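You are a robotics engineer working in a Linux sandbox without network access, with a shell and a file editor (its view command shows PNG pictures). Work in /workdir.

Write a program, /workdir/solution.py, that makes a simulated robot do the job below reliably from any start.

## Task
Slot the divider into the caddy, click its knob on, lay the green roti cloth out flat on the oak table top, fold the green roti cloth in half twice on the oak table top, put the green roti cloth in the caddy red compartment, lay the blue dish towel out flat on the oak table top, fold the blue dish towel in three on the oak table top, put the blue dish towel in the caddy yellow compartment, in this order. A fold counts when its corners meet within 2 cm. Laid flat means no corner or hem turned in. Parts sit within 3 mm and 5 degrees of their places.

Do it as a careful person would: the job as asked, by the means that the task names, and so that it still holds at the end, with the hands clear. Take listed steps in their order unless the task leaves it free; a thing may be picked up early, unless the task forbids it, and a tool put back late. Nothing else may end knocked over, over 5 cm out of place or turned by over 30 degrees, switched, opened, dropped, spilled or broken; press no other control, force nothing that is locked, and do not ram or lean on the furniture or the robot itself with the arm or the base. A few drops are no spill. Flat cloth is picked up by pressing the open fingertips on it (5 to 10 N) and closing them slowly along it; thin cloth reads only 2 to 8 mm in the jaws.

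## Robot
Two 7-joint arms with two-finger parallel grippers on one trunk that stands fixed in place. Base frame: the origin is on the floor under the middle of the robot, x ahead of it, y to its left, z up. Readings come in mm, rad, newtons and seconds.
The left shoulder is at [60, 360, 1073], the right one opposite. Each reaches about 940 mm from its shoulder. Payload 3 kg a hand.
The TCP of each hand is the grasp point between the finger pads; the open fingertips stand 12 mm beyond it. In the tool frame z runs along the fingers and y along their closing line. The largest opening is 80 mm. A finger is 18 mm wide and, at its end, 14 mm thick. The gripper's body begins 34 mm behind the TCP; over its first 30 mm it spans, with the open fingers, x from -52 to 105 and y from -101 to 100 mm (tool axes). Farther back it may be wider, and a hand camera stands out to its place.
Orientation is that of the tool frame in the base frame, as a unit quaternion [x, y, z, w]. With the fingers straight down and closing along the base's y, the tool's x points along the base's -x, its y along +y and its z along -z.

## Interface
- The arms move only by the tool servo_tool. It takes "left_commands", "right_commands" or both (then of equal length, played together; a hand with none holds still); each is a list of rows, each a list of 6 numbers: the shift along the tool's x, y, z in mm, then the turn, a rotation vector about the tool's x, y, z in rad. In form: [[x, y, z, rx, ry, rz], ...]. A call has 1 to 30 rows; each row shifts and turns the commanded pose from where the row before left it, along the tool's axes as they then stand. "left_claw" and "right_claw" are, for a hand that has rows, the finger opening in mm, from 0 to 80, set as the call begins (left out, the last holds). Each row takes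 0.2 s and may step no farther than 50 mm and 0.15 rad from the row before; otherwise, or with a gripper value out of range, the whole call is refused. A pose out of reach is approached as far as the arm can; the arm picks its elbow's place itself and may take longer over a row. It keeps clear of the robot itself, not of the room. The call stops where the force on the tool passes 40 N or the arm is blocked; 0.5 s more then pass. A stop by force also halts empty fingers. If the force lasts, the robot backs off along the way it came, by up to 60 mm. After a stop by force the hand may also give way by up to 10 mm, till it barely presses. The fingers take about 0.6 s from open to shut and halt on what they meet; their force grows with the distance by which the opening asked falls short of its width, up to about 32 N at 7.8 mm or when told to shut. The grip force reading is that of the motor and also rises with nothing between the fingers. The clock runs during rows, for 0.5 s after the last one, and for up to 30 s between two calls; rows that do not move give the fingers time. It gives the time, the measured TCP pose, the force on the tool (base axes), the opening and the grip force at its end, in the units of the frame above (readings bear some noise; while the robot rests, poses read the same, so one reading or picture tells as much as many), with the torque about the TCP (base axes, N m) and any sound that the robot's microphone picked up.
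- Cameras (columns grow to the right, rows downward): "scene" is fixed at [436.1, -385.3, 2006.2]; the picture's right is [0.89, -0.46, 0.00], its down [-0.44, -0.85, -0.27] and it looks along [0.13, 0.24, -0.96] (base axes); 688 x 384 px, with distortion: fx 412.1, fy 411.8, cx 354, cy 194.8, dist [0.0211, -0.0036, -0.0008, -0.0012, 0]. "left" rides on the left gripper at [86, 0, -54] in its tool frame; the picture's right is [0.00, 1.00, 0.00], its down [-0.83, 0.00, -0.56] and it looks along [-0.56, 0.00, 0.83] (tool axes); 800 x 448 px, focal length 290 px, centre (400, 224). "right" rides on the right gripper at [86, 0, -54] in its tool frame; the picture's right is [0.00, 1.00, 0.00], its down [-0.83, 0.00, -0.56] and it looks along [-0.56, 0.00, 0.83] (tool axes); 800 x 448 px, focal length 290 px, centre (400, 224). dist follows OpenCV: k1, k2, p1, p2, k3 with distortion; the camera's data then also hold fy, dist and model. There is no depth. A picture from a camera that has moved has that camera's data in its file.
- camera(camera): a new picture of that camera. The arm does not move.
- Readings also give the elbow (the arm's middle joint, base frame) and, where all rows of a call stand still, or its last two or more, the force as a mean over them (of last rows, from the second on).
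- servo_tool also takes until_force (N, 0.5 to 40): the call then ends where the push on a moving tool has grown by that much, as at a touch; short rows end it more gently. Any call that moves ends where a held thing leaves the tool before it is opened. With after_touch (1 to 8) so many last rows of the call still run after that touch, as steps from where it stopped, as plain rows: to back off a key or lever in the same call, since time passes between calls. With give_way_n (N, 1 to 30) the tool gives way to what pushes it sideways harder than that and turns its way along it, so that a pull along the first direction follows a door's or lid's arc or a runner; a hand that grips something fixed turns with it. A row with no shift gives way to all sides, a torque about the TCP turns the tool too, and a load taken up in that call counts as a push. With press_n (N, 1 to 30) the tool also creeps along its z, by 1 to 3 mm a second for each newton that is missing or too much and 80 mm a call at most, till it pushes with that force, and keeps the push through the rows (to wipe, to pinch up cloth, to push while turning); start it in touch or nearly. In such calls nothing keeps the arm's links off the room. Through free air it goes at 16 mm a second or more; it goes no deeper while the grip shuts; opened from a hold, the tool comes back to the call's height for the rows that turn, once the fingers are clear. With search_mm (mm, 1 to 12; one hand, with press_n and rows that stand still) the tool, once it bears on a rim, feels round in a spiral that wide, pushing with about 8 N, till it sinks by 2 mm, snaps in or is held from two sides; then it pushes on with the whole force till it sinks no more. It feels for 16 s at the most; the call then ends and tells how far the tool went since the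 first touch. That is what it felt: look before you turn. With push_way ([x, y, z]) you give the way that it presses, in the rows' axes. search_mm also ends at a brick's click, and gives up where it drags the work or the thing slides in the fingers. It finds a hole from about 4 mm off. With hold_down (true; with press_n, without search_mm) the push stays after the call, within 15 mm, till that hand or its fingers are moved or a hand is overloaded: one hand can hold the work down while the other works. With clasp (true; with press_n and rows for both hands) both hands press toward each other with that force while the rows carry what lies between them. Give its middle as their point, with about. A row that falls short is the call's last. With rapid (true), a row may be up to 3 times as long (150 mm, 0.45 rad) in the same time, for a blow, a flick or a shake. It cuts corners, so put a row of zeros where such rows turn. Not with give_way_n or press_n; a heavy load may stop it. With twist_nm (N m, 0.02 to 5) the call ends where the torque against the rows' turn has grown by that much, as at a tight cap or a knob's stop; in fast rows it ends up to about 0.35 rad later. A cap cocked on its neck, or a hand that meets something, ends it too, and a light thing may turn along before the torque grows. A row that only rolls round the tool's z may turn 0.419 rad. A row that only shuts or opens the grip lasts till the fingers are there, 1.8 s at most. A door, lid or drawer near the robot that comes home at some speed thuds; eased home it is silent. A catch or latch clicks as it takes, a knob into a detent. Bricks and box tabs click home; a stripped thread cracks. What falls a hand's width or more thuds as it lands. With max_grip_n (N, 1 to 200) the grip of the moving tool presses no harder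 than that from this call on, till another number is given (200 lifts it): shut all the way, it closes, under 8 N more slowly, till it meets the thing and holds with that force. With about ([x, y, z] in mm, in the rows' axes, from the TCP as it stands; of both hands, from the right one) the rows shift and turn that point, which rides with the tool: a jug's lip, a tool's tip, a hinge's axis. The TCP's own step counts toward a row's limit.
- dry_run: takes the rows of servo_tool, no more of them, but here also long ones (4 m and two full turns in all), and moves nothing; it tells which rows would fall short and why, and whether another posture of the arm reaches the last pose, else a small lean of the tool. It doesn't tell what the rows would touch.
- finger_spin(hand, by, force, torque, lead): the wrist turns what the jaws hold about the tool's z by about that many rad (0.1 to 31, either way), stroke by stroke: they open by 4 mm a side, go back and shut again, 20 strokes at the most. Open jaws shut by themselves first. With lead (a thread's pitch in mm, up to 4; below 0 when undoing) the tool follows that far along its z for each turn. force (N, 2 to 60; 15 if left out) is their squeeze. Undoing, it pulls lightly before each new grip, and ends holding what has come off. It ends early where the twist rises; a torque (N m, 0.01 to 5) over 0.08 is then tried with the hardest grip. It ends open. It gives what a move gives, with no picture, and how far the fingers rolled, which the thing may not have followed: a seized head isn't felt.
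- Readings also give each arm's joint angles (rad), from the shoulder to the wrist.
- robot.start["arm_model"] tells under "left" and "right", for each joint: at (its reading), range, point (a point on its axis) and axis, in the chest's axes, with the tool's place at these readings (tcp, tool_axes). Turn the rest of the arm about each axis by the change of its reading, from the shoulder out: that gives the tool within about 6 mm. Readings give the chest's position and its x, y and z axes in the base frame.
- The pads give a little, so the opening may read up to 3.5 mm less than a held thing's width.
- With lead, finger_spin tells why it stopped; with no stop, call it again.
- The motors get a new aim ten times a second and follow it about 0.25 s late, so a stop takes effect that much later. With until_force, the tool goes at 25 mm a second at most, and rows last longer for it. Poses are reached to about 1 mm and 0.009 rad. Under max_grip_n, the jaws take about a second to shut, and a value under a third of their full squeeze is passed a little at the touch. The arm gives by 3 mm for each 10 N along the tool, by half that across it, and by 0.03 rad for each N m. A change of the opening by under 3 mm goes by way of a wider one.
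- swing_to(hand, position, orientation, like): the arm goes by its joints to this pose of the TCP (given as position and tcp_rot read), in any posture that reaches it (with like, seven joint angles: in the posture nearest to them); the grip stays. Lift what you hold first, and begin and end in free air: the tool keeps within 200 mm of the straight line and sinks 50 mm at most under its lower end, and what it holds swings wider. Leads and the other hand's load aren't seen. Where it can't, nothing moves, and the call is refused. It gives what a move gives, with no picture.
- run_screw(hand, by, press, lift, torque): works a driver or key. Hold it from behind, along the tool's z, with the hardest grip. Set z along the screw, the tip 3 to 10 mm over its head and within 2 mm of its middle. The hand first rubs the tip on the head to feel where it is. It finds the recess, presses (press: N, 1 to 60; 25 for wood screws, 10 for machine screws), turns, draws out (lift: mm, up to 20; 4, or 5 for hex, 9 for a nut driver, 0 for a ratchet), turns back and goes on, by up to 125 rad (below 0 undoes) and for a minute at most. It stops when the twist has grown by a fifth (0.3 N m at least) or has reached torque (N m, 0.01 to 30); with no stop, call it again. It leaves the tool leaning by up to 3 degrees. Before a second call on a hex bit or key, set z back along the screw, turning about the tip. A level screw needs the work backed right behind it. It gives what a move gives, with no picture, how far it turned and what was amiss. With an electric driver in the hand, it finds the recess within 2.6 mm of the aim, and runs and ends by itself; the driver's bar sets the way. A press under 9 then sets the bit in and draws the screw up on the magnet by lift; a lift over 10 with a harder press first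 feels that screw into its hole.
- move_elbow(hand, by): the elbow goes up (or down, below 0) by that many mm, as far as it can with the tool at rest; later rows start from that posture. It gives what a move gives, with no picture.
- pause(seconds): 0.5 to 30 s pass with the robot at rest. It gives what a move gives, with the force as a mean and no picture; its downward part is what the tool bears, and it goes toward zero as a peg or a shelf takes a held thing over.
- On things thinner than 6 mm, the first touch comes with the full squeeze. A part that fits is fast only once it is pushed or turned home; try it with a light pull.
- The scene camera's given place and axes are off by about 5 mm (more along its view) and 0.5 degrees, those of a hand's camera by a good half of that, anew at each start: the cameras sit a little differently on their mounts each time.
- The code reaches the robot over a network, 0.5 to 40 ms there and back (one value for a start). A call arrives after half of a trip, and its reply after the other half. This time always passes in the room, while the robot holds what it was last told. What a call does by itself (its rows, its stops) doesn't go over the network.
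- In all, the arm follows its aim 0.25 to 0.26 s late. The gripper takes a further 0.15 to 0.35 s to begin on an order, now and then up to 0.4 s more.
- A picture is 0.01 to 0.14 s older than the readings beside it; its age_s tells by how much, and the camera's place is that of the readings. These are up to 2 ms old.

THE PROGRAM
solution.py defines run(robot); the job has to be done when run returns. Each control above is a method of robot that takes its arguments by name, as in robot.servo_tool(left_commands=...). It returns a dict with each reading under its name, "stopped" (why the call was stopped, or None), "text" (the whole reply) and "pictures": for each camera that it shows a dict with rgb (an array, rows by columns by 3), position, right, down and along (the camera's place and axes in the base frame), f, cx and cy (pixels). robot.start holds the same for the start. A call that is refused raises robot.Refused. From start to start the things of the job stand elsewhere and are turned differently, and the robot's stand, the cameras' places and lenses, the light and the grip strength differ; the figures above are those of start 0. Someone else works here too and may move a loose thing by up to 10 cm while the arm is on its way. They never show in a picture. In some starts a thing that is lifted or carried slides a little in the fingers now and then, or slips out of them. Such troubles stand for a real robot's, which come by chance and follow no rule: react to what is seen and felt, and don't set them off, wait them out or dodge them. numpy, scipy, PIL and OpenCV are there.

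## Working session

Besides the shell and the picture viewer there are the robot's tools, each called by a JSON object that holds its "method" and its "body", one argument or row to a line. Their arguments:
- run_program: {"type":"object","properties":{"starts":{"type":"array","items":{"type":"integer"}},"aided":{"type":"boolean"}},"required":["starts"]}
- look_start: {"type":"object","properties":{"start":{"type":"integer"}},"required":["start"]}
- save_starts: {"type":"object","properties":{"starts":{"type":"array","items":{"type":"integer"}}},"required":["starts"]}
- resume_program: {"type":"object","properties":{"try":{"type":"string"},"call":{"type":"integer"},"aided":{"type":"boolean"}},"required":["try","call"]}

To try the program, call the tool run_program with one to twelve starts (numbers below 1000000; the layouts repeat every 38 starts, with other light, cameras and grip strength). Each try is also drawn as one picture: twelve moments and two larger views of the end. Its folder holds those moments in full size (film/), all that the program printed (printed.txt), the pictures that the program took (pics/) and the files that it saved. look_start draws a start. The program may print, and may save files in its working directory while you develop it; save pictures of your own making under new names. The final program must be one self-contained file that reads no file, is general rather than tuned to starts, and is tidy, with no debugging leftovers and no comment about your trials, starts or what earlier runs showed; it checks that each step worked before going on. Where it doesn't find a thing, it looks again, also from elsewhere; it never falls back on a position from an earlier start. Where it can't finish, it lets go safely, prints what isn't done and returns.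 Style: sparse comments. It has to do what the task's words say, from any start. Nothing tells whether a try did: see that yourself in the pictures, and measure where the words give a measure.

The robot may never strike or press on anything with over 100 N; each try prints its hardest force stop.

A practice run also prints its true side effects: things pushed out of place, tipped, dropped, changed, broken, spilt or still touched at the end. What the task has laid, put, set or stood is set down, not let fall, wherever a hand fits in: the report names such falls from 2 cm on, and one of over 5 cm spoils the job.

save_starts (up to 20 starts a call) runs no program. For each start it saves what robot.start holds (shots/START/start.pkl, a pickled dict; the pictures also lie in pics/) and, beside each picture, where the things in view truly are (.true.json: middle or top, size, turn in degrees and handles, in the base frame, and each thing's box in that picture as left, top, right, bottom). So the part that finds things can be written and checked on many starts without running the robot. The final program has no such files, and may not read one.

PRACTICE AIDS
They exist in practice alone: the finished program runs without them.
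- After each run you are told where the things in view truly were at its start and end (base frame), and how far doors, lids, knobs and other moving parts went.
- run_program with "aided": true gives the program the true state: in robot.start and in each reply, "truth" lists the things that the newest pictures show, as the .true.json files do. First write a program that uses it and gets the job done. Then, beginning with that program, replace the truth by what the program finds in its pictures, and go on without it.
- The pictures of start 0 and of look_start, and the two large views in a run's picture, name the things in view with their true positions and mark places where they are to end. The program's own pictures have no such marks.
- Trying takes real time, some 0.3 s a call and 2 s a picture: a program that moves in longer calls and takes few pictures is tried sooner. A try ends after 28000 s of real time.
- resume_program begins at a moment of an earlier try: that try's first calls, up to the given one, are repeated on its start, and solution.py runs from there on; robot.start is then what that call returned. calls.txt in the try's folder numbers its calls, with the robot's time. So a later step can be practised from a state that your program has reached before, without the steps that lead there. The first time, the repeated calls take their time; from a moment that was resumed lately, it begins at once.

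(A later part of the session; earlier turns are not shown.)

```bash
cd /workdir; cat dev/p0_core.py; cat dev/p4_fold.py
```

```text
import itertools
import math
from functools import partial

import cv2
import numpy as np
from scipy import ndimage, optimize
from scipy.spatial.transform import Rotation as Rot

HANDS = ('left', 'right')
OTHER = {'left': 'right', 'right': 'left'}
SIDE = {'left': 1, 'right': -1}
UP = np.array([0.0, 0.0, 1.0])
DOWN = np.diag([-1.0, 1.0, -1.0])
CAMERA_AT = np.array([86.0, 0.0, -54.0])
TIP = 12.0
TOP = 730.0
STRETCH = 708.0


class Trouble(Exception):
    pass


def vec(*a):
    return np.array(a, float)


def at(p, z):
    return vec(p[0], p[1], z)


def norm(v):
    return float(np.linalg.norm(v))


def unit(v):
    return np.asarray(v, float) / (norm(v) + 1e-12)


def heading(v):
    return math.atan2(v[1], v[0])


def way(a):
    return vec(math.cos(a), math.sin(a))


def perp(v):
    return vec(-v[1], v[0])


def wrap(a, period=2 * math.pi):
    return (a + period / 2) % period - period / 2


def turn(axis, angle):
    return Rot.from_rotvec(unit(axis) * angle).as_matrix()


def tool(yaw=0.0, lean=0.0, toward=None):
    """Fingers down, camera looking toward yaw; the fingers then lean to that heading or to `toward`."""
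    t = yaw if toward is None else toward
    return turn(vec(math.sin(t), -math.cos(t), 0), lean) @ turn(UP, yaw) @ DOWN


def yaw_of(R):
    M = R @ DOWN
    return math.atan2(M[1, 0] - M[0, 1], M[0, 0] + M[1, 1])


def disc(r):
    return cv2.getStructuringElement(cv2.MORPH_ELLIPSE, (2 * int(r) + 1,) * 2)


def morph(mask, op, r):
    return cv2.morphologyEx(mask.astype(np.uint8), op, disc(r)) > 0


def blur(img, sigma):
    return cv2.GaussianBlur(img.astype(np.float32), (0, 0), sigma)


class View:
    """A hand camera's picture, with the camera's pose corrected by its mount error."""

    def __init__(self, pic, tcp, width, mount):
        self.rgb = pic['rgb']
        self.f, self.centre = pic['f'], vec(pic['cx'], pic['cy']) - 0.5
        self.told = np.array(pic['position'], float), np.array([pic['right'], pic['down'], pic['along']], float).T
        self.tcp, self.width = tcp, width
        self.remount(mount)

    def remount(self, mount):
        p, A = self.told
        self.origin, self.axes = p + A @ mount[:3], A @ Rot.from_rotvec(mount[3:6]).as_matrix()

    def project(self, P):
        c = (np.asarray(P, float) - self.origin) @ self.axes
        return np.where(c[..., 2:] > 5, self.centre + self.f * c[..., :2] / np.maximum(c[..., 2:], 5), -1e4)

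    def ray(self, uv):
        q = (np.asarray(uv, float) - self.centre) / self.f
        return np.concatenate([q, np.ones_like(q[..., :1])], -1) @ self.axes.T

    def hit(self, uv, z):
        d = self.ray(uv)
        return self.origin + d * (z - self.origin[2]) / np.minimum(d[..., 2:], -1e-3)

    def clear(self, uv):
        """Pixels inside the picture that the fingers do not cover."""
        h, w = self.rgb.shape[:2]
        u, v = uv[..., 0], uv[..., 1]
        side = np.abs(u - self.centre[0])
        free = (v < 290) | (side < 1.35 * self.width - 18) | (side > 1.5 * self.width + 62 + 0.9 * (v - 290))
        return free & (u > 1) & (u < w - 2) & (v > 1) & (v < h - 2)

    def plan(self, lo, hi, z, cell=1.0):
        """The picture laid on the level z: columns run along x from lo, rows along y."""
        X, Y = np.meshgrid(np.arange(lo[0], hi[0], cell), np.arange(lo[1], hi[1], cell))
        uv = self.project(np.dstack([X, Y, np.full_like(X, z)])).astype(np.float32)
        return cv2.remap(self.rgb, uv, None, cv2.INTER_LINEAR), self.clear(uv)


class Arms:
    def __init__(self, robot):
        self.robot = robot
        self.read = robot.start
        self.aim = {h: self.pose(h) for h in HANDS}
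        self.mount = {h: np.zeros(6) for h in HANDS}
        chest = np.array(robot.start['chest position'], float)
        self.shoulder = {h: chest + robot.start['arm_model'][h]['point'][0] for h in HANDS}

    def pose(self, h):
        return np.array(self.read[h + '_position'], float), Rot.from_quat(self.read[h + '_tcp_rot']).as_matrix()

    def width(self, h):
        return self.read[h + '_width']

    def force(self, h):
        return np.array(self.read.get(h + '_mean force', self.read[h + '_ft_force']), float)

    def wrist(self, h, p, R):
        back = p - 207 * R[:, 2]
        out = back - self.shoulder[h]
        return back - 88 * unit(out - R[:, 2] * (out @ R[:, 2]))

    def spare(self, h, p, R):
        """How much reach is left at this pose."""
        d = norm(self.wrist(h, p, R) - self.shoulder[h])
        return min(STRETCH - d, d - 235)

    def roll(self, h, p, R):
        """The last joint's turn away from the middle of its range."""
        return wrap(yaw_of(R) - heading(p - self.shoulder[h]) + SIDE[h] * 0.785)

    def radius(self, h, p):
        return norm(p[:2] - self.shoulder[h][:2])

    def line(self, h, a, b, step=48.0, rows=1):
        (p, R), (q, S) = a, b
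        swing = wrap(heading(q - self.shoulder[h]) - heading(p - self.shoulder[h]))
        spin = self.roll(h, q, S) - self.roll(h, p, R) + swing
        leans = [Rot.from_matrix(M @ (turn(UP, yaw_of(M)) @ DOWN).T).as_rotvec() for M in (R, S)]
        n = max(rows, math.ceil(max(norm(q - p) / step, math.hypot(spin, norm(leans[1] - leans[0])) / 0.135)))
        return [(p + (q - p) * t, Rot.from_rotvec(leans[0] * (1 - t) + leans[1] * t).as_matrix()
                 @ turn(UP, yaw_of(R) + spin * t) @ DOWN) for t in np.arange(1, n + 1) / n]

    def route(self, stops, step=48.0):
        """Row-by-row poses through stops, each a dict of hand: pose; the hands keep pace."""
        now = {h: self.aim[h] for stop in stops for h in stop}
        paths = {h: [] for h in now}
        for stop in filter(None, stops):
            goal = {**now, **stop}
            n = max(len(self.line(h, now[h], goal[h], step)) for h in now)
            for h in now:
                paths[h] += self.line(h, now[h], goal[h], step, n)
            now = goal
        return paths

    def rows(self, h, path):
        out = []
        for (p, R), (q, S) in zip([self.aim[h]] + path, path):
            out.append([float(v) for v in np.r_[R.T @ (q - p), Rot.from_matrix(R.T @ S).as_rotvec()]])
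        return out

    def play(self, paths, claw=None, **options):
        """Run the paths; True if they were run to their end."""
        for k in range(0, len(next(iter(paths.values()))), 30):
            args = dict(options)
            for h, path in paths.items():
                args[h + '_commands'] = self.rows(h, path[k:k + 30])
                opening = claw.get(h) if isinstance(claw, dict) else claw
                if opening is not None and k == 0:
                    args[h + '_claw'] = float(opening)
            self.read = self.robot.servo_tool(**args)
            done = not self.read['stopped'] and 'out of reach' not in self.read['text']
            for h, path in paths.items():
                exact = done and 'press_n' not in options
                p, R = path[k:k + 30][-1]
                q, S = self.pose(h)
                self.aim[h] = (p if exact else q), (R if exact or Rot.from_matrix(R.T @ S).magnitude() < 0.025 else S)
            if not done:
                say(self, 'ended')  #dbg
                return False
        return True

    def move(self, *stops, step=48.0, **options):
        if not self.play(self.route(stops, step), **options):
            raise Trouble(self.read['stopped'] or 'a pose was out of reach')

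    def feel(self, stop, newtons, step=10.0):
        """Move toward stop until something pushes back; True if it did."""
        return not self.play(self.route([stop], step), until_force=newtons) and bool(self.read['stopped'])

    def corrected(self, h, pose):
        """The pose to ask for so that the hand, with its present error, gets to this one."""
        (p, R), (q, S) = self.aim[h], self.pose(h)
        return pose[0] + p - q, R @ S.T @ pose[1]

    def steer(self, h, pose, newtons):
        return self.feel({h: self.corrected(h, pose)}, newtons, 5.0)

    def can(self, *stops):
        paths = self.route(stops, 120.0)
        every = -(-len(next(iter(paths.values()))) // 30)
        args = {h + '_commands': self.rows(h, path[::-every][::-1]) for h, path in paths.items()}
        text = self.robot.dry_run(**args)['text']
        if 'fall short' in text: log('dry', text[:300])  #dbg
        return 'fall short' not in text

    def rise(self, height=125):
        return {h: (at(p, max(TOP + height, p[2])), R) for h, (p, R) in self.aim.items()}

    def shifted(self, hands, by):
        return {h: (self.aim[h][0] + by, self.aim[h][1]) for h in hands}

    def hold(self, hands, rows=1, **options):
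        return self.play({h: [self.aim[h]] * rows for h in hands}, **options)

    def stretched(self, h, p, R, most=0.35):
        """The pose, leaning outward as far as the reach calls for."""
        axis = np.cross(p - self.shoulder[h], UP)
        for lean in np.arange(0, most + 0.01, 0.025):
            S = turn(axis, lean) @ R
            if self.spare(h, p, S) > 6:
                break
        return p, S

    def nearer(self, h, p, R):
        """The pose, drawn toward the middle of the hand's reach as far as need be."""
        home = self.shoulder[h] + vec(500, 0, 0)
        while self.spare(h, p, R) < 12 and norm((home - p)[:2]) > 20:
            p = p + at(10 * unit((home - p)[:2]), 0)
        return p, R

    def untwist(self, h, p, R):
        """Swing to a pose in the plain elbow-up posture."""
        like = [-SIDE[h] * heading(p - self.shoulder[h]), 0.1, 0.0, 2.1, 0.0, 0.95, SIDE[h] * self.roll(h, p, R) - 0.785]
        try:
            self.read = self.robot.swing_to(hand=h, position=p.tolist(), orientation=Rot.from_matrix(R).as_quat().tolist(), like=like)
            self.aim[h] = self.pose(h)
        except self.robot.Refused:
            print('REFUSED', end=' ')  #dbg
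            self.play(self.route([{h: (p, R)}]))
        say(self, 'untwist')  #dbg

    def relax(self):
        """Undo a twist that has crept into an upper arm."""
        for h in HANDS:
            if abs(self.read[h + '_joint angles'][2]) > 1.1:
                print('relax', end=' ')  #dbg
                self.untwist(h, *self.aim[h])

    def look(self, h):
        reply = self.robot.camera(camera=h)
        self.truth = reply.get('truth')  #dbg
        view = View(reply['pictures'][h], self.pose(h), self.width(h), self.mount[h])
        keep(view, h)  #dbg
        return view


SEED = (10,)


class Folder(Linen):
    """What the folding and stowing of both cloths have in common."""
    done = slack = 0

    def roomy(self, poses):
        return all(self.bench.room(p + HAND @ R.T, hollow=True) > 3 for p, R in poses)

    def choose(self, plans):
        """Of plans, each two points to pinch and a route from there, the first in reach: its grips, stops and sweep."""
        for ends, route in plans:
            for left, right in sorted((ends, ends[::-1]), key=lambda e: abs(wrap(heading(e[0] - e[1]) - 1.4))):
                centre, angle, span = (left + right) / 2, wrap(heading(left - right) - 1.5) + 1.5, norm(left - right)
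                stops = -0.45 < angle < 3.4 and route(centre, angle)
                for first, splay in ((0, 0), (0, 0.12), (0, 0.22), (0.06, 0.12), (0.11, 0.22)) if stops else ():
                    grips = {h: self.grip(h, p, angle + math.pi * (h == 'left'), max(first, splay_for(angle, span))) for h, p in zip(HANDS, (left, right))}
                    sweep = partial(self.sweep, span, splay=splay)
                    poses = sweep([(centre, angle, 0, 0)] + stops)
                    if (all(grips.values()) and self.roomy(pose for both in poses for pose in both.values())
                            and self.arms.can(above(grips, 110), above(grips, 0), *poses)):
                        log('lift', centre, angle * 57.3, span, first * 100, splay * 100, stops[-1][3])  #dbg
                        return grips, [(centre, angle, 0, 0)] + stops, sweep
                    log('no', all(grips.values()), self.roomy(pose for both in poses for pose in both.values()))  #dbg
        raise Trouble('it is out of reach')

    def lift(self, q, plans, pinch):
        """Pinch with both hands, looking again after a miss; gives the stops to come and their sweep."""
        for _ in range(3):
            grips, stops, sweep = self.choose(plans(q))
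            self.peek = 1  #dbg
            if pinch(grips):
                self.peek = 0  #dbg
                return stops, sweep
            self.peek = 0  #dbg
            s = self.survey(370)
            q = s.quad()[0]
            draw(s, 'again'); print('[', *np.int32(sides_of(q)), ']', end=' ')  #dbg
        raise Trouble('the pinch would not take')

    def tidy(self, s, size, under, over):
        """The corners of a folded cloth, whose outline tells by how much its plies miss each other."""
        q, dents = s.quad()
        print('[', *np.int32(sides_of(q)), 'd%d' % dents.max(), ']', end=' ')  #dbg
        draw(s, 'fold')  #dbg
        excess = np.sort(sides_of(q)) - np.repeat(size, 2)
        if max(dents.max() - 13, -excess.min() - under, excess.max() - over) > self.slack:
            if TRIES == 1: print('BAD', end=' '); return q  #dbg
            raise Trouble('its corners do not meet')
        return q

    def bay(self, x=0.0, y=0.0):
        return self.bench.inside(x, np.mean(BAY[self.colour]) + y, 0)[:2]

    def look_into_bay(self):
        """A view of the compartment from above, and whether the caddy was found in it."""
        view = self.look_down('right', self.bay(0, -25), 300, 1.57)
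        return view, self.bench.refit(view)

    def put_in(self, q):
        if not self.look_into_bay()[1]:
            self.bench.find_caddy()
            self.look_into_bay()
        self.stow(q)
        self.last = self.bay()
        self.arms.move(self.arms.rise(150))
        self.arms.move({'left': PARK['left']})
        view, _ = self.look_into_bay()
        across = np.repeat(BAY[self.colour] + vec(2, -2), 2)
        fence = np.array([self.bench.inside(x * (HALF[0] - WALL - 2), y, 0)[:2] for x, y in zip((-1, 1, 1, -1), across)])
        s = Sheet(view, self.colour, np.maximum(self.bay() - 300, self.table - TABLE + 10), self.bay() + 300, TOP + FLOOR + 4, fence)
        if not s.area:
            raise Trouble('it is not in its compartment')
        q = self.tidy(s, PACKET[self.colour], 20, 19)
        closeups(self, q, 'in')  #dbg

    def put_away(self, heap):
        """Lay flat, fold and stow; whatever goes wrong on the way, start over."""
        for attempt in range(TRIES):
            self.done, self.slack = 0, attempt
            flat = self.flatten(heap or attempt > 0, attempt > 0)
            try:
                self.done = 1
                packet = self.fold(flat)
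                self.done = 2
                self.put_in(packet)
                self.done = 3
                print('t%d' % self.arms.read['clock'])  #dbg
                return
            except Trouble as e:
                print('REDO', e, 't%d' % self.arms.read['clock'])  #dbg
                self.recover()
                if TRIES == 1: return  #dbg
                if attempt == TRIES - 1:
                    raise


class Roti(Folder):
    colour = 'green'

    def fold(self, q):
        return self.quarter(self.halve(q))

    def free_corner(self, h, hem, out, side):
        """The corner of the half that has been laid down, and by how much its edges are out of true."""
        fence = np.array([hem + x * out + y * side for x, y in ((-90, 0), (100, 0), (100, 230), (-90, 230))])
        s = Sheet(self.arms.look(h), self.colour, hem - 260, hem + 260, TOP + 2, fence)
        if not s.area:
            return hem + 145 * side, math.inf
        draw(s, 'free' + h[0], [hem + 145 * side])  #dbg
        q, dents = s.quad()
        k = np.argmax(q @ (side - out))
        skew = unit(q[k - 1] - q[k]) @ unit(q[(k + 1) % 4] - q[k])
        return q[k], max(dents.max(), 55 * abs(skew)) + 20 * (not s.whole)

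    def halve(self, q):
        """Hang the cloth up by a hem, lay its lower half down, turn back and lay the held corners on the free ones."""
        a, size, bearing, inset, opening = self.arms, SIZE[self.colour][0], 0.2, 14, 40
        out, tab = perp(way(bearing)), inset + opening / 2
        hang, fold = size - tab, size / 2 - tab
        hem = vec(max(575, self.edge + 165), np.clip(self.border + 90, 50, 100))

        def back(hem, angle):
            arc = (-0.04, 1.05, 0), (0.29, 0.88, 0), (0.61, 0.58, 0.1), (0.83, 0.36, 0.25), (1, 0.22, 0.5)
            return [(hem + (size / 2 - 2 - x * fold) * perp(way(angle)), angle, z * fold, -tilt) for x, z, tilt in arc]

        def route(drag, centre, angle):
            inward = unit(q.mean(0) - centre)
            if perp(way(angle)) @ inward < 0:
                return None
            up = [(centre + x * inward, angle, z, 0) for x, z in ((20, 70), (110, hang + 45))]
            down = (-53 - drag, 45), (-53 - drag, 14), (72 - drag, -14), (72, -30), (177, -119)
            return up + [(hem + x * out, bearing, hang + z, 0) for x, z in down] + back(hem, bearing)
        plans = lambda q: [(crease(q, k - 1, 1 - inset / size, 22), partial(route, drag)) for drag in (100, 60, 20) for k in (1, 0, 3, 2)]
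        stops, sweep = self.lift(q, plans, partial(self.pinch, opening=opening))
        a.move(*sweep(stops[:4]), step=32)
        a.hold(HANDS, 4)
        a.move(*sweep(stops[3:8]), step=32)
        (left, flaw), (right, other) = (self.free_corner(h, hem, out, SIDE[h] * way(bearing)) for h in HANDS)
        print('(%.0f %.0f L%d o%d,%d s%d)' % (flaw, other, norm(left - right), *(np.array([left, right]) - hem) @ out, ((left + right) / 2 - hem) @ way(bearing)), end=' ')  #dbg
        straight = max(flaw - 13, other - 13, abs(norm(left - right) - size) - 11) < self.slack
        straight = straight or TRIES == 1  #dbg
        rest = back((left + right) / 2, heading(left - right)) if straight else [(hem + 262 * out, bearing, 25, 0.5)]
        a.play(a.route(sweep(stops[7:8] + rest), 24))
        say(a, 'laid')  #dbg
        a.hold(HANDS, 2, claw=56)
        self.last = hem + out * size / 4
        if not straight:
            raise Trouble('its lower half would not lie straight')
        q = self.tidy(self.survey(370), (144, 290), 14, 17)
        closeups(self, q, 'half', [out])  #dbg
        return q

    def gather(self, grips):
        """Raise a tall fold of both plies, starting at the crease; a fold that jams the jaws gets a further bite."""
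        a = self.arms
        self.touch(grips, 80)
        a.move(a.shifted(['right'], 6 * UP), claw={'right': 70})
        self.press(['left'], 8, level=True)
        self.narrow(['left'], SLOWLY + SEED, 8)
        wide_spy(self, 'seed')  #dbg
        a.feel(a.shifted(['right'], -10 * UP), 3, 3)
        self.press(['right'], 8, level=True)
        self.narrow(['right'], SLOWLY, 8)
        held = self.shut(grips, 8, (8,))
        wide_spy(self, 'shut')  #dbg
        for _ in range(2):
            jammed = [h for h in grips if held and a.width(h) > 5.2]
            if jammed:
                a.move(a.shifted(jammed, 5 * UP))
                a.hold(jammed, 2, claw=30)
                self.press(jammed, 8)
                held = self.shut(jammed)
        return held

    def quarter(self, q):
        """Lift the halved cloth by its middle line and lay it down dragging."""
        a, end = self.arms, vec(max(480, self.edge + 75), self.border + 70)

        def plans(q):
            hang = (SIZE[self.colour][0] - 80) / 2
            down = (205, hang + 45), (205, hang + 14), (90, hang - 12), (15, 30), (0, 14)
            route = lambda centre, angle: [(centre, angle, hang + 45, 0)] + [(end + (x, 0), math.pi / 2, z, 0) for x, z in down]
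            return [(crease(q, int(sides_of(q)[1] > sides_of(q)[0]), 0.5, 15), route)]
        stops, sweep = self.lift(q, plans, self.gather)
        a.move(*sweep(stops[:3]), step=26)
        a.hold(HANDS, 3)
        spy(self, 'hang')  #dbg
        a.move(*sweep(stops[2:]), step=26)
        a.hold(HANDS, 3, claw=70)
        self.last = end + (40, 0)
        q = self.tidy(self.survey(280), PACKET[self.colour], 12, 19)
        closeups(self, q, 'quarter', [vec(-1, 0), perp(way(0.2))])  #dbg
        return q

    def stowing(self, q, sense, facing, back, tilt):
        """The grip at the packet's last crease, the poses that bring it over its compartment and those that lay it in."""
        a, side, inset, hang = self.arms, np.argmin((q + np.roll(q, -1, 0))[:, 0]), 20, 95
        ahead, inward = sense * self.bench.caddy[1][:2, 0], perp(unit(q[(side + 1) % 4] - q[side]))
        p = (q[side] + q[(side + 1) % 4]) / 2 + inset * inward
        yaw = heading(sense * ahead) + facing * math.pi / 2
        lifted = lambda t, height: a.stretched('right', over(p + t * hang * inward, height), tool(yaw + heading(-inward) - heading(ahead)))
        inside = lambda x, height, lean: a.stretched('right', over(self.bay(sense * x), height), tool(yaw, lean, heading(ahead)))
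        down = (-back, hang + 70, -0.3), (-back, hang + 20, -0.3), (3, hang - 8, -0.2), (63, 46, tilt / 2), (83, 30, tilt)
        return lifted(0, 0), [lifted(0.3, 57), lifted(0.6, hang + 130), inside(-back, hang + 130, -0.3)], [inside(*stop) for stop in down]

    def stow(self, q):
        """Pinch all plies with the right hand and lay the packet into its compartment, dragging."""
        a = self.arms
        a.move(a.rise(), {'left': ASIDE['left'], 'right': PARK['right']})
        for back, tilt, sense, facing in itertools.product((120, 95, 60), (0.4, 0.2), (1, -1), (1, -1)):
            grip, carry, down = self.stowing(q, sense, facing, back, tilt)
            poses = [(grip[0] + 110 * UP, grip[1]), grip] + carry + down
            if (all(abs(a.roll('right', p, R)) < 2.7 and a.spare('right', p, R) > 0 for p, R in poses)
                    and self.roomy([grip] + [pose for pair in zip(down, down[1:]) for pose in a.line('right', *pair, 25)])
                    and a.can(*[{'right': pose} for pose in poses])):
                break
        else:
            raise Trouble('its compartment is out of reach')
        log('stow', back, tilt, sense, facing)  #dbg
        self.peek = 1  #dbg
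        if not self.pinch({'right': (grip[0][:2], grip[1])}, 60, evenly=True):
            raise Trouble('the pinch missed')
        self.peek = 0  #dbg
        a.move(*[{'right': pose} for pose in carry], step=28)
        a.hold(['right'], 3)
        a.move(*[{'right': pose} for pose in down], step=22)
        a.hold(['right'], 3, claw=56)


class Towel(Folder):
    colour = 'blue'

    def fold(self, q):
        """The crease one third along is carried over to the far hem, which leaves three plies."""
        def plans(q):
            hem = (q[1] + q[2]) / 2

            def arc(c, angle):
                ahead, r = unit(hem - c), norm(hem - c) / 2 - 23
                return [(c + ahead * r * (1 - math.cos(t)), angle, (r + 12) * math.sin(t) ** 0.9, 0)
                        for t in np.linspace(0, math.pi, 11)[1:-1]] + [(c + ahead * 2 * r, angle, 14, 0)]
            return [(crease(q, 0, 1 / 3, 18), arc)]
        stops, sweep = self.lift(q, plans, partial(self.pinch, opening=50, evenly=True))
        self.arms.move(*sweep(stops), step=26)
        self.arms.hold(HANDS, 3, claw=66)
        self.last = (q[1] + q[2] + q.mean(0)) / 3
        q = self.tidy(self.survey(360), PACKET[self.colour], 16, 18)
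        closeups(self, q, 'thirds')  #dbg
        return q

    def stow(self, q):
        """Pinch all plies at the near side, turn, and draw the packet in over the caddy's rim."""
        a, turned = self.arms, heading(self.bench.caddy[1][:, 0]) + math.pi

        def route(tilts, centre, angle):
            inward = unit(q.mean(0) - centre)
            down = (210, 185), (140, 115), (60, 88), (12, 66), (-31, 51), (-38, 36)
            up = [(centre + x * inward, angle, z, 0) for x, z in ((30, 55), (45, 185))]
            return perp(way(angle)) @ inward < 0 and up + [(self.bay(0, y), turned, z, tilts) for y, z in down]
        plans = lambda q: [(crease(q, 0, 20 / sides_of(q)[0], 22), partial(route, vec(*tilts))) for tilts in ((0.35, 0.35), (0.35, 0.15), (0.35, 0))]
        stops, sweep = self.lift(q, plans, partial(self.pinch, opening=60, evenly=True))
        a.move(*sweep(stops[:4]), step=28)
        a.hold(HANDS, 2)
        spy(self, 'hang')  #dbg
        a.move(*sweep(stops[3:]), step=22)
        spy(self, 'down')  #dbg
        a.hold(HANDS, 3, claw=56)
```

```bash
cd /workdir; cat dev/p3_cloth.py; cat dev/p1_sheet.py; cat dev/p5_main.py
```

```text
SIZE = {'green': (290.0, 290.0), 'blue': (253.0, 382.0)}
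PACKET = {'green': (145.0, 145.0), 'blue': (127.0, 253.0)}
BAY = {'green': (WALL - HALF[1], SLOT - BOARD[1]), 'blue': (SLOT + BOARD[1], HALF[1] - WALL)}
INNER, OUTER = 385.0, 785.0
ASIDE = {'left': (vec(500, 540, 980), tool(-0.9)), 'right': (vec(330, -760, 980), tool(-0.3))}
GENTLY, SLOWLY, DEEP = 1.0, (4, 4, 6, 8), 26
LIFTS, TRIES = 30, 5
LIFTS, TRIES = 12, 1  #dbg


def sides_of(q):
    return np.linalg.norm(q - np.roll(q, -1, 0), axis=1)


def crease(q, side, share, inset):
    """Two points on the line that cuts this side of a quadrangle, and the opposite one, at that share."""
    q = np.roll(q, -side, 0)
    a, b = q[0] + share * (q[1] - q[0]), q[3] + share * (q[2] - q[3])
    inset = min(inset, (norm(b - a) - 116) / 2)
    return [a + inset * unit(b - a), b - inset * unit(b - a)]


def splay_for(angle, span):
    """How far two hands lean apart so that one arm clears the other."""
    return 0.17 * np.clip((abs(math.cos(angle)) - 0.35) / 0.3, 0, 1) * (span < 310)


def over(xy, height):
    return at(xy, TOP + TIP + height)


def above(grips, height):
    return {h: (over(p, height), R) for h, (p, R) in grips.items()}


class Frame:
    """A place on the table for a cloth: u runs away from the robot, v to the left."""

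    def __init__(self, centre, angle):
        self.centre, self.u = np.array(centre, float), way(angle)
        self.v = perp(self.u)

    def point(self, along, across):
        return self.centre + along * self.u + across * self.v


class Linen:
    """Finding a cloth and laying it out flat."""
    colour = None

    def __init__(self, bench):
        self.bench, self.arms, self.table = bench, bench.arms, bench.table
        self.edge, self.border = self.table[0] - TABLE[0] + 10, self.table[1] - 10
        if bench.holder:
            end = bench.holder[0] + 110 * lengthways(bench.holder)
            self.border = max(self.border, end[1] + 35 if end[0] < 830 else -math.inf)
        self.last = self.table + vec(-60, 290)
        self.trail = vec(0, 0)

    def recover(self):
        """Set down whatever is held, and bring both arms back to their plain posture."""
        a = self.arms
        held = [h for h in HANDS if GENTLY + 0.2 < a.width(h) < 15]
        if held:
            drop = min(a.aim[h][0][2] for h in held) - TOP - 35
            a.play(a.route([a.shifted(held, -UP * max(drop - 75, 0))], 30))
            a.feel(a.shifted(held, -UP * np.clip(drop, 1, 75)), 5)
        a.hold(HANDS, 2, claw=60)
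        a.play(a.route([a.rise()]))
        for h in HANDS:
            a.play(a.route([{h: (at(a.aim[h][0], TOP + 250), a.aim[h][1])}]))
            a.untwist(h, *PARK[h])

    def look_down(self, h, xy, height, yaw=0.0):
        a = self.arms
        a.move(a.rise(), {h: a.nearer(h, *eye(at(xy - 15 * way(yaw), TOP + height), tool(yaw, -0.35))), OTHER[h]: PARK[OTHER[h]]}, claw=80)
        a.relax()
        return a.look(h)

    def survey(self, height=430):
        """The cloth's outline from above, from elsewhere if it is not wholly in sight."""
        xy, seen = self.last, []
        elsewhere = [self.table + p for p in ((-150, 300), (-150, -300), (100, 250), (100, -300))]
        while len(seen) < 3:
            view = self.look_down('left' if xy[1] > self.table[1] - 80 else 'right', xy, height + 40 * len(seen))
            lo, hi = np.maximum(self.table - TABLE + 10, xy - 420), np.minimum(self.table + TABLE - 10, xy + 420)
            s = Sheet(view, self.colour, lo, hi, TOP + 2)
            if s.area:
                seen.append(s)
                xy = s.middle
                if s.whole:
                    break
            elif elsewhere:
                xy = elsewhere.pop(0)
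            else:
                raise Trouble('it is not in sight')
        self.last = s.middle
        return s

    def touch(self, grips, opening):
        a = self.arms
        a.move(a.rise(), above(grips, 110), above(grips, 60), claw=opening)
        a.move(above(grips, 40), above(grips, 24))
        a.feel(above(grips, 5), 5)

    def press(self, hands, newtons, level=False):
        """Bear down; with level, rock each hand till its two fingertips share the load."""
        a, rock = self.arms, dict.fromkeys(hands, 0.0)
        for _ in range(5):
            a.play({h: [(a.aim[h][0], turn(a.aim[h][1][:, 0], rock[h]) @ a.aim[h][1])] * 4 for h in hands}, press_n=newtons)
            bias = {h: 2000 * a.aim[h][1][:, 0] @ a.read[h + '_moment'] / (newtons * (a.width(h) + 14)) * level for h in hands}
            rock = {h: b * (0.008 + 0.008 * min(abs(b), 1)) for h, b in bias.items()}
            log('rock', *[np.r_[a.force(h)[2], 100 * bias[h]] for h in hands])  #dbg
            if all(a.force(h)[2] > 0.6 * newtons and abs(bias[h]) < 0.3 for h in hands):
                return

    def narrow(self, hands, steps, newtons):
        """Close the pressing fingers by small steps, which gives the cloth time to rise between them."""
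        for step in steps:
            self.arms.hold(hands, 1, claw={h: self.arms.width(h) - step for h in hands}, press_n=newtons)

    def shut(self, hands, newtons=8, steps=()):
        """Close the pressing fingers; True if each hand has a fold of cloth, else they open again."""
        a, openings = self.arms, {h: self.arms.width(h) for h in hands}
        self.narrow(hands, steps, newtons)
        for _ in range(2):
            if a.hold(hands, 3 + (max(openings.values()) > 55), claw=GENTLY, press_n=newtons):
                break
        say(a, 'pinch')  #dbg
        log('widths', int(max(openings.values())), [a.width(h) for h in hands])  #dbg
        if getattr(self, 'peek', 0): jaws(self, hands); print('w', *[a.width(h) for h in hands], end=' ')  #dbg
        if all(GENTLY + 0.2 < a.width(h) < 26 for h in hands):
            return True
        print('MISS', end=' ')  #dbg
        a.hold(hands, 4, claw={h: min(w, 80) for h, w in openings.items()}, press_n=6)
        return False

    def pinch(self, grips, opening, evenly=False):
        self.touch(grips, opening)
        self.press(grips, 8, evenly)
        return self.shut(grips, 8, SLOWLY if evenly else ())

    def usable(self, h, p, R, opening=40):
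        a, q = self.arms, over(p, 3)
        fingers = [vec(x, side * (opening / 2 + y), TIP) for x in (-9, 9) for y in (0, 14) for side in (-1, 1)] + [vec(0, y, TIP) for y in (-10, 0, 10)]
        return (a.spare(h, q, R) > 2 and a.radius(h, q) > 340 and abs(a.roll(h, q, R)) < 2.75 and p[0] > self.edge + 8
                and self.bench.room(q + np.vstack([HAND, fingers]) @ R.T + self.on_floor(p) * 6 * UP, hollow=True) > 1)

    def on_floor(self, p):
        caddy = self.bench.caddy
        return (abs((at(p, 0) - caddy[0]) @ caddy[1])[:2] < HALF).all()

    def grip(self, h, p, yaw, splay=0.0):
        """A pose for a pinch at p, leaning about the closing line if reach or the caddy call for it."""
        for lean in (splay, 0, -0.15, 0.15, -0.3, 0.3, -0.45):
            if self.usable(h, p, tool(yaw, lean)):
                return p, tool(yaw, lean)

    def pair(self, points, ways):
        """Share two grips out between the hands; each camera looks along its way."""
        for hands in (HANDS, HANDS[::-1]):
            gap = (points[0] - points[1]) * SIDE[hands[0]]
            if gap[1] > -40 and norm(gap) > 130 + 60 * unit(gap)[0] ** 2:
                grips = {h: self.grip(h, p, heading(d), splay_for(heading(gap), norm(gap))) for h, p, d in zip(hands, points, ways)}
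                if all(grips.values()):
                    return grips

    def options(self, s, inset):
        """Ways to lift the cloth by two points: score, grips, the way into the cloth, its length that way, kind."""
        n, (short, long) = len(s.rim), SIZE[s.colour]
        edge = lambda k: s.rim[k % n] + inset * s.inward[k % n]
        margin = lambda span: int(np.clip(span / 2 - 101, 17, 38))
        sides = lambda k, m: (long, short) if s.lengthwise[(k + np.arange(m)) % n].mean() > 0.5 else (short, long)
        for k0, m in s.hems:
            i, j = (k0 + margin(m)) % n, (k0 + m - margin(m)) % n
            grips = self.pair([edge(i), edge(j)], [s.along[(i + 5) % n], -s.along[j - 5]])
            if grips:
                body, (full, hang) = perp(unit(s.rim[j] - s.rim[i])), sides(k0, m)
                share = min(m / full, 1.0)
                score = 230 + 370 * share + 150 * share * (s.square_at(k0) + s.square_at(k0 + m)) - 50 * body @ self.trail
                yield score, grips, body, hang, 'hem'
        for c in s.corners:
            for d in s.corners:
                u, gap = unit(d.point - c.point), norm(d.point - c.point)
                if c.square * d.square > 0.07 and c.ways[1] @ u > 0.8 and d.ways[0] @ u < -0.8:
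                    full, hang = sides(c.k, (d.k - c.k) % n)
                    grips = -60 < gap - full < 15 and self.pair([edge(c.k + margin(gap)), edge(d.k - margin(gap))], [c.ways[1], d.ways[0]])
                    if grips:
                        yield 330 + 500 * math.sqrt(c.square * d.square) - 50 * perp(u) @ self.trail, grips, perp(u), hang, 'hem'
        for c, d in itertools.permutations(s.corners, 2):
            u, gap = unit(d.point - c.point), norm(d.point - c.point)
            for sense, hem in zip((-1, 1), c.ways):
                full, hang = sides(c.k + min(0, 40 * sense), 40)
                if c.square > 0.15 and hem @ u > 0.85 and 0.6 < gap / full < 1.04:
                    grips = self.pair([edge(c.k + sense * 22), d.point + (inset + DEEP) * d.inward], [hem, d.inward])
                    if grips:
                        yield 330 + 200 * math.sqrt(c.square) + 100 * gap / full * (hem @ u) ** 4, grips, sense * perp(u), hang, 'next'
        for k0, m in s.hems:
            for end, d in ((k0, 1), (k0 + m, -1)):
                k = (end + d * min(m - 14, 110)) % n
                for c in s.corners:
                    p, q = edge(k), c.point + (inset + DEEP) * c.inward
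                    reach = norm(c.point - s.rim[end % n])
                    grips = norm(q - p) > 200 and self.pair([p, q], [s.along[k] * np.sign(s.along[k] @ (q - p)), c.inward])
                    if grips:
                        body = perp(unit(q - p)) * np.sign(perp(q - p) @ s.inward[k])
                        score = 170 * s.square_at(end) + 100 * c.square + min(m, 124) + 0.5 * min(reach, 380) - max(reach - 390, 0)
                        yield score, grips, body, 0.45 * (short + long), 'skew'

    def place(self, length, width):
        """Where a cloth of this size lies best within reach of both hands."""
        def room(f):
            gaps = [f.point(-length / 2, -width / 2)[0] - self.edge - 5]
            for h in HANDS:
                for end in (-1, 1):
                    r = self.arms.radius(h, f.point(end * (length / 2 - 10), SIDE[h] * (width / 2 - 18)))
                    gaps += [r - INNER, OUTER - r]
            return min(gaps + [25]) - 20 * abs(heading(f.u) + 0.1) - abs(f.centre[0] - 590) / 50
        return max((Frame((x, self.border + (width * math.cos(t) + length * math.sin(t)) / 2), -t)
                    for x in range(500, 720, 10) for t in np.arange(0, 0.6, 0.05)), key=room)

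    def duo(self, centre, angle, span, height, tilt=0.0, splay=0.0):
        """Both hands on a line, the left one toward angle, their fingers tilted about it."""
        splay = max(splay, splay_for(angle, span))
        turned = lambda h, t: turn(at(way(angle), 0), t) @ tool(angle + math.pi * (h == 'left'), splay)
        return {h: self.arms.stretched(h, over(centre + SIDE[h] * span / 2 * way(angle), height), turned(h, t), 0.3)
                for h, t in zip(HANDS, np.broadcast_to(tilt, 2))}

    def sweep(self, span, stops, splay=0.0):
        """Poses for both hands through stops of centre, angle, height and tilt."""
        poses = []
        for now, stop in zip(stops, stops[1:]):
            n = int(abs(stop[1] - now[1]) / 0.13) + 1
            for t in np.arange(1, n + 1) / n:
                centre, angle, height, tilt = (x + (y - x) * t for x, y in zip(now, stop))
                poses.append(self.duo(centre, angle, span, height, tilt, splay))
        return poses

    def abreast(self, f, along, span, height, tilt=0.0):
        return self.duo(f.point(along, 0), heading(f.v), span, height, tilt, 0.15 * (span < 170))

    def within(self, f, along, span, height):
        a = self.arms
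        while abs(along) > 5 and any(a.spare(h, p, R) < 5 or a.radius(h, p) < INNER - 25 - height / 5 for h, (p, R) in self.abreast(f, along, span, height).items()):
            along -= 5 * np.sign(along)
        return along

    def spread(self, grips, body, length, misses, turn_over):
        """Lift by two grips, pull taut, shake and lay down dragging, maybe other side up; None if out of reach."""
        a = self.arms
        gap = grips['left'][0] - grips['right'][0]
        span, hang, angle = norm(gap) - 10, length - 30, wrap(heading(gap) - 1.5) + 1.5
        ahead, top = -1 if (perp(gap) @ body < 0) != turn_over else 1, hang + 45
        f = self.place(length, np.clip(span + 95, 257, SIZE[self.colour][1]))
        middle = self.within(f, -ahead * 60, span + 150, top)
        centre = grips['right'][0] + gap / 2
        lift = [above(grips, 70)] + self.sweep(span, [(centre, angle, 70, 0), (centre, angle, 130, 0), (f.point(middle, 0), heading(f.v), top, 0)], 0.15 * (span < 170))
        if not a.can(above(grips, 110), above(grips, 0), *lift):
            return None
        if not self.pinch(grips, 40 + 8 * misses):
            return False
        a.move(*lift, step=40)
        a.feel(self.abreast(f, middle, span + 150, top), 2.5)
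        was = span  #dbg
        span = norm(a.pose('left')[0] - a.pose('right')[0]) - 5
        log('spread', ahead, was, span); log('w', a.width('left'), a.width('right'))  #dbg
        f = self.place(length, np.clip(span + 85, 257, SIZE[self.colour][1]))
        self.last = f.centre
        end = self.within(f, ahead * (length / 2 - 32), span, 0)
        start = self.within(f, end - ahead * (hang + 100), span, top)
        a.move(self.abreast(f, start, span, top))
        a.move(*[self.abreast(f, start + ahead * d, span, top) for d in (110, 0, 110, 0, 0, 0, 0, 0)], step=140, rapid=True)
        if self.spy: spy(self, 'ear')  #dbg
        graze = np.clip(abs(end - start) - hang + 35, 30, 120)
        a.move(self.abreast(f, start, span, hang + 14), self.abreast(f, start + ahead * graze, span, hang - 14),
               self.abreast(f, end - ahead * 15, span, 38, -0.2 * ahead), self.abreast(f, end, span, 25, -0.5 * ahead), step=36)
        say(a, 'laid')  #dbg
        a.hold(HANDS, 2, claw=56)
        self.trail = -ahead * f.u
        return True

    def holds(self, s, misses, inmost):
        """Single grips on the cloth, the best first: behind its corners and other tips, then on any part of it."""
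        tips = s.corners + [Corner(s, k) for k in range(0, len(s.rim), 30) if s.bend[k] > 0.2]
        tips.sort(key=lambda c: -c.square - norm(c.point - s.middle) / 150 - (c in s.corners))
        for c in [] if inmost else tips[misses // 2:]:
            yield c.point + (14 + DEEP - 10 * (misses % 2)) * c.inward, heading(-c.inward)
        depth = ndimage.distance_transform_edt(s.mask)[::14, ::14]
        for k in np.argsort(-depth.ravel())[misses:(depth > 8).sum()]:
            for yaw in (1.57, 0):
                yield s.lo + 14 * vec(*np.unravel_index(k, depth.shape))[::-1], yaw

    def trawl(self, s, start, end, misses=0, inmost=False):
        """Lift by one point and lay down dragging, that point first; the right hand fetches it from afar."""
        a = self.arms
        for h in HANDS if s.middle[1] > self.table[1] - 60 else ['right']:
            if h == 'right':
                start, end = vec(start[0], self.border - 20), vec(start[0], self.border + 170)
            ahead = heading(end - start)
            for p, yaw in self.holds(s, misses, inmost):
                flip = min((0, math.pi), key=lambda flip: max(abs(a.roll(h, at(q, 0), tool(y + flip))) for q, y in ((p, yaw), (start, ahead), (end, ahead))))
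                grip = self.grip(h, p, yaw + flip)
                if grip:
                    break
            else:
                continue
            draw(s, 'one', [p])  #dbg
            print('one' + h[0], end=' ')  #dbg
            a.move(a.rise(), {OTHER[h]: PARK['right'] if h == 'left' else ASIDE['left']})
            if not self.pinch({h: grip}, 34 if inmost else 42):
                return False
            hang = math.hypot(*SIZE[s.colour]) - 40
            pose = lambda xy, height: {h: a.stretched(h, over(xy, height), tool(ahead + flip), 0.35 if height < 100 else 0.6)}
            lift = [pose((2 * p + s.middle) / 3, 200)] if h == 'left' else [a.rise(), pose(p, hang + 90)]
            a.move(*lift, pose(start, hang + (40 if h == 'left' else 90)), step=40)
            a.hold([h], 2)
            a.move(pose(start, hang), pose(end + 30 * unit(start - end), 22), pose(end, 10), step=40)
            say(a, 'laid')  #dbg
            a.hold([h], 2, claw=50)
            self.trail, self.last = vec(0, 0), (start + end) / 2
            return True
        raise Trouble('it is out of reach')

    def trawl_across(self, s, misses=0, inmost=False):
        x = max(self.edge + 130, 470)
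        return self.trawl(s, vec(x, self.border - 60), vec(x, self.border + (330 if self.colour == 'green' else 390)), misses, inmost)

    def set_aside(self):
        """Move the cloth to the table's left end if it lies where another is to be worked on."""
        for misses in range(4):
            s = self.survey()
            if not ((s.rim[:, 1] < self.border + 360) & (s.rim[:, 0] < 800)).any():
                return
            y = self.table[1] + TABLE[1] - 100
            self.trawl(s, vec(max(430, self.edge + 50), y), vec(830, y), misses)

    def flaws(self, s):
        """By how much the outline falls short of the cloth's full shape: at its worst side, and at each corner."""
        q, dents = s.quad()
        sides = sides_of(q) if sides_of(q)[0] < sides_of(q)[1] else np.roll(sides_of(q), 1)
        short = np.tile(SIZE[s.colour], 2) - sides
        blunt = np.linalg.norm(s.rim[:, None] - q, axis=2).min(0)
        print('|', s.area // 1000, end=' ')  #dbg
        if s.area > 0.85 * np.prod(SIZE[s.colour]): print('d%d g%d s%d' % (dents.max(), blunt.max(), short.max()), end=' ')  #dbg
        log('survey', s.colour, s.area, sides_of(q), dents, s.hems, [(int(c.k), round(c.square, 2)) for c in s.corners])  #dbg
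        return max(dents.max() * (dents.max() > blunt.max() + 3), short.max() - 3, (short[:2] + short[2:]).max() / 2), blunt

    def flatten(self, heap, packet=False):
        """Lift and lay the cloth again and again till all four hems and corners show; gives the corners."""
        full, best, stalls, misses, ears, allowed = np.prod(SIZE[self.colour]), 0, 0, 0, 0, 9
        for _ in range(LIFTS):
            try:
                s = self.survey()
                (short, blunt), q = self.flaws(s), s.quad()[0]
                flaw, crosswise = max(short, blunt.max()), sides_of(q)[1] > sides_of(q)[0] + 60
                if flaw < allowed and not crosswise:
                    draw(s, 'flat')  #dbg
                    return q
                nearly = s.area > 0.82 * full
                ear = q[blunt.argmax()] if nearly and short < 25 and allowed < blunt.max() < 50 else None
                stalls, ears = 0 if s.area > 1.06 * best else stalls + (not misses), ears + (ear is not None and not misses)
                best, allowed = max(best, s.area), min(allowed + 0.7 * (flaw < 20), 13)

                def merit(option):
                    score, grips, body, length, _ = option
                    if ear is not None:
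                        score += min(norm(p - ear) for p, _ in grips.values())
                    if stalls % 4 == 3:
                        return score - 200 * nearly * abs(body[0])
                    return score + length * (4 if flaw < 20 else 1.5 * nearly)
                options = sorted(self.options(s, 14 + 4 * misses), key=merit, reverse=True)
                if heap or not nearly and stalls > 1 or stalls > 7 or misses > 2:
                    options = [o for o in options if o[0] > 650 and heap and s.area > 0.55 * full]
                done = None
                for _, grips, body, length, kind in options[:5]:
                    self.spy = ear is not None  #dbg
                    done = self.spread(grips, body, length, misses, ear is not None and ears % 2 == 0)
                    if done is not None:
                        print(kind + 'X' * int(ear is not None and ears % 2 == 0), end=' ')  #dbg
                        draw(s, kind, [p for p, R in grips.values()])  #dbg
                        break
                else:
                    done, best, ears = self.trawl_across(s, misses, heap and packet), 0, 0
                misses, heap = 0 if done else (misses + 1) % 6, heap and not done
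            except Trouble as e:
                print('TROUBLE', e, end=' ')  #dbg
                self.recover()
        s = self.survey()  #dbg
        if s.area > 0.9 * full: draw(s, 'flat'); return s.quad()[0]  #dbg
        raise Trouble('it would not lie flat')


class Corner:
    """A tip of a cloth's outline; `square` tells how much it looks like a corner of the weave."""

    def __init__(self, sheet, k):
        n = len(sheet.rim)
        sides = [(k + d * np.arange(8, 30)) % n for d in (-1, 1)]
        self.k, self.point = k, sheet.rim[k]
        self.ways = [d * unit(sheet.along[s].mean(0)) for d, s in zip((-1, 1), sides)]
        angle = math.acos(np.clip(-self.ways[0] @ self.ways[1], -1, 1))
        skew = np.mean([sheet.skew[s].mean() for s in sides])
        blunt = max(0.0, angle - sheet.bend[k])
        self.square = math.exp(-((angle - math.pi / 2) / 0.45) ** 2 - (skew / 0.28) ** 2 - (blunt / 0.4) ** 2)
        self.inward = unit(sheet.rim[(k + 20) % n] + sheet.rim[k - 20] - 2 * self.point)


class Sheet:
    """The outline of a cloth on the table, counterclockwise in steps of 1 mm, with its hems and corners."""

    def __init__(self, view, colour, lo, hi, z, fence=None):
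        self.lo, self.colour = np.array(lo, float), colour
        self.img, seen = view.plan(lo, hi, z)
        warm, red, _ = against_oak(self.img, seen)
        dyes = {'green': (red < -0.42) & (warm - red > -0.12), 'blue': (warm < -0.85) & (warm - red < -0.35)}
        dyes = {k: morph(m & seen, cv2.MORPH_OPEN, 1) for k, m in dyes.items()}
        gap = {k: ndimage.distance_transform_edt(~m) if m.any() else np.full(m.shape, 999.0) for k, m in dyes.items()}
        mask = seen & (warm < -0.2) & (gap[colour] < 24) & (gap[colour] <= np.minimum(*gap.values()))
        if fence is not None:
            mask &= cv2.fillConvexPoly(np.zeros(mask.shape, np.uint8), np.int32(fence - self.lo), 1) > 0
        mask = ndimage.binary_fill_holes(morph(morph(mask, cv2.MORPH_CLOSE, 2), cv2.MORPH_OPEN, 2))
        labels, n = ndimage.label(mask)
        self.mask = labels == 1 + np.argmax(np.bincount(labels.ravel())[1:]) if n else mask
        self.area = int(self.mask.sum())
        if self.area < 1500:
            self.area = 0
            return
        self.whole = not (morph(self.mask, cv2.MORPH_DILATE, 3) & ~seen).any()
        self.middle = self.lo + ndimage.center_of_mass(self.mask)[::-1]
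        self.ink = blur(red if colour == 'green' else warm, 1.0)
        self.trace()
        peak = np.abs(self.bend) >= ndimage.maximum_filter1d(np.abs(self.bend), 25, mode='wrap')
        self.kinks = np.flatnonzero(peak & (np.abs(self.bend) > 0.62))
        self.corners = [Corner(self, k) for k in self.kinks if self.bend[k] > 0.85]
        self.hems = self.find_hems()

    def sample(self, img, points):
        return ndimage.map_coordinates(img, np.moveaxis((points - self.lo)[..., ::-1], -1, 0), order=1)

    def trace(self):
        c = max(cv2.findContours(self.mask.astype(np.uint8), cv2.RETR_EXTERNAL, cv2.CHAIN_APPROX_NONE)[0], key=len)[::-1, 0]
        c = ndimage.gaussian_filter1d(c.astype(float), 1.5, axis=0, mode='wrap')
        c = np.vstack([c, c[:1]])
        s = np.r_[0, np.cumsum(np.linalg.norm(np.diff(c, axis=0), axis=1))]
        c = self.rim = self.lo + np.stack([np.interp(np.arange(0, s[-1]), s, c[:, k]) for k in (0, 1)], 1)
        back, ahead = c - np.roll(c, 14, 0), np.roll(c, -14, 0) - c
        self.bend = wrap(np.arctan2(ahead[:, 1], ahead[:, 0]) - np.arctan2(back[:, 1], back[:, 0]))
        t = np.roll(c, -6, 0) - np.roll(c, 6, 0)
        self.along = t / (np.linalg.norm(t, axis=1, keepdims=True) + 1e-9)
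        self.inward = np.stack([-self.along[:, 1], self.along[:, 0]], 1)
        g = cv2.Sobel(self.ink, cv2.CV_32F, 1, 0) + 1j * cv2.Sobel(self.ink, cv2.CV_32F, 0, 1)
        weave = np.abs(g) ** 2 * morph(self.mask, cv2.MORPH_ERODE, 5) * np.exp(4j * np.angle(g))
        re, im = (self.sample(blur(a, 8 if self.colour == 'green' else 12), c + 8 * self.inward) for a in (weave.real, weave.imag))
        self.skew = np.abs(wrap(np.arctan2(im, re) / 4 - np.arctan2(t[:, 1], t[:, 0]), math.pi / 2))
        stripes = g ** 2 * morph(self.mask, cv2.MORPH_ERODE, 5)
        re, im = (self.sample(blur(a, 14), c + 14 * self.inward) for a in (stripes.real, stripes.imag))
        self.lengthwise = np.cos(np.arctan2(im, re) - 2 * np.arctan2(t[:, 1], t[:, 0])) < 0

    def find_hems(self):
        """Stretches of the outline that run with the weave, as first index and length."""
        n = len(self.rim)
        good = ndimage.median_filter(self.skew, 25, mode='wrap') < 0.24
        for c in self.corners:
            for d in (-1, 1):
                if good[(c.k + 14 * d) % n]:
                    good[(c.k + d * np.arange(15)) % n] = True
        good[self.kinks] = False
        first = int(np.argmin(good))
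        labels, _ = ndimage.label(np.roll(good, -first))
        return [((s.start + first - 1) % n, s.stop - s.start + 1) for s, in ndimage.find_objects(labels) if s.stop - s.start > 50]

    def square_at(self, k):
        return max([c.square for c in self.corners if abs(wrap(c.k - k, len(self.rim))) < 8], default=0.0)

    def box(self):
        """The four corners of the least rectangle round the outline, counterclockwise from the near right one."""
        b = cv2.boxPoints(cv2.minAreaRect((self.rim - self.lo).astype(np.float32))) + self.lo
        b = np.array(sorted(b, key=lambda p: heading(p - b.mean(0))))
        return np.roll(b, -np.argmax([unit(d) @ way(-0.2) for d in np.roll(b, -1, 0) - b]), 0)

    def quad(self):
        """Corners where the outline's four sides would meet, and by how much each side falls in at most."""
        b = self.box()
        marks = [int(np.argmin(np.linalg.norm(self.rim - p, axis=1))) for p in b]
        sides = [self.rim[(i + np.arange((j - i) % len(self.rim) + 1)) % len(self.rim)] for i, j in zip(marks, np.roll(marks, -1))]
        if min(map(len, sides)) < 30:
            return b, np.full(4, 99.0)
        lines = [cv2.fitLine(np.float32(side[8:-8]), cv2.DIST_L1, 0, 0.01, 0.01).ravel() for side in sides]
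        normals = [perp(l[:2]) * np.sign(perp(l[:2]) @ (self.middle - l[2:])) for l in lines]
        if min(abs(perp(normals[k - 1]) @ normals[k]) for k in range(4)) < 0.5:
            return b, np.full(4, 99.0)
        q = np.array([np.linalg.solve([normals[k - 1], normals[k]], [normals[k - 1] @ lines[k - 1][2:], normals[k] @ lines[k][2:]]) for k in range(4)])
        return q, np.array([((side - l[2:]) @ n).max() for side, l, n in zip(sides, lines, normals)])


STEPS = ('slot the divider', 'click the knob on',
         'lay the roti cloth flat', 'fold the roti cloth', 'put the roti cloth into the red compartment',
         'lay the towel flat', 'fold the towel', 'put the towel into the yellow compartment')


def withdraw(arms):
    """Set down whatever is held, and take the hands up and away."""
    for h in HANDS:
        if GENTLY + 0.2 < arms.width(h) < 30:
            arms.play(arms.route([{h: (over(arms.aim[h][0], 12), arms.aim[h][1])}], 10), until_force=4)
            arms.hold([h], 3, claw=50)
    arms.play(arms.route([arms.rise(200)]))


def run(robot):
    arms = Arms(robot)
    bench, cloths, fitted = Bench(arms), [], 0
    try:
        bench.survey()
        for fit in (bench.slot_divider, bench.click_knob):
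            fit()
            fitted += 1
        print('rigid t%d' % arms.read['clock'], end=' ')  #dbg
        roti, towel = cloths = Roti(bench), Towel(bench)
        roti.trawl_across(roti.survey())
        towel.set_aside()
        roti.put_away(heap=False)
        towel.put_away(heap=True)
    except (Trouble, robot.Refused) as reason:
        print(f'Not done ({reason}):', '; '.join(STEPS[fitted + sum(cloth.done for cloth in cloths):]))
    withdraw(arms)
```

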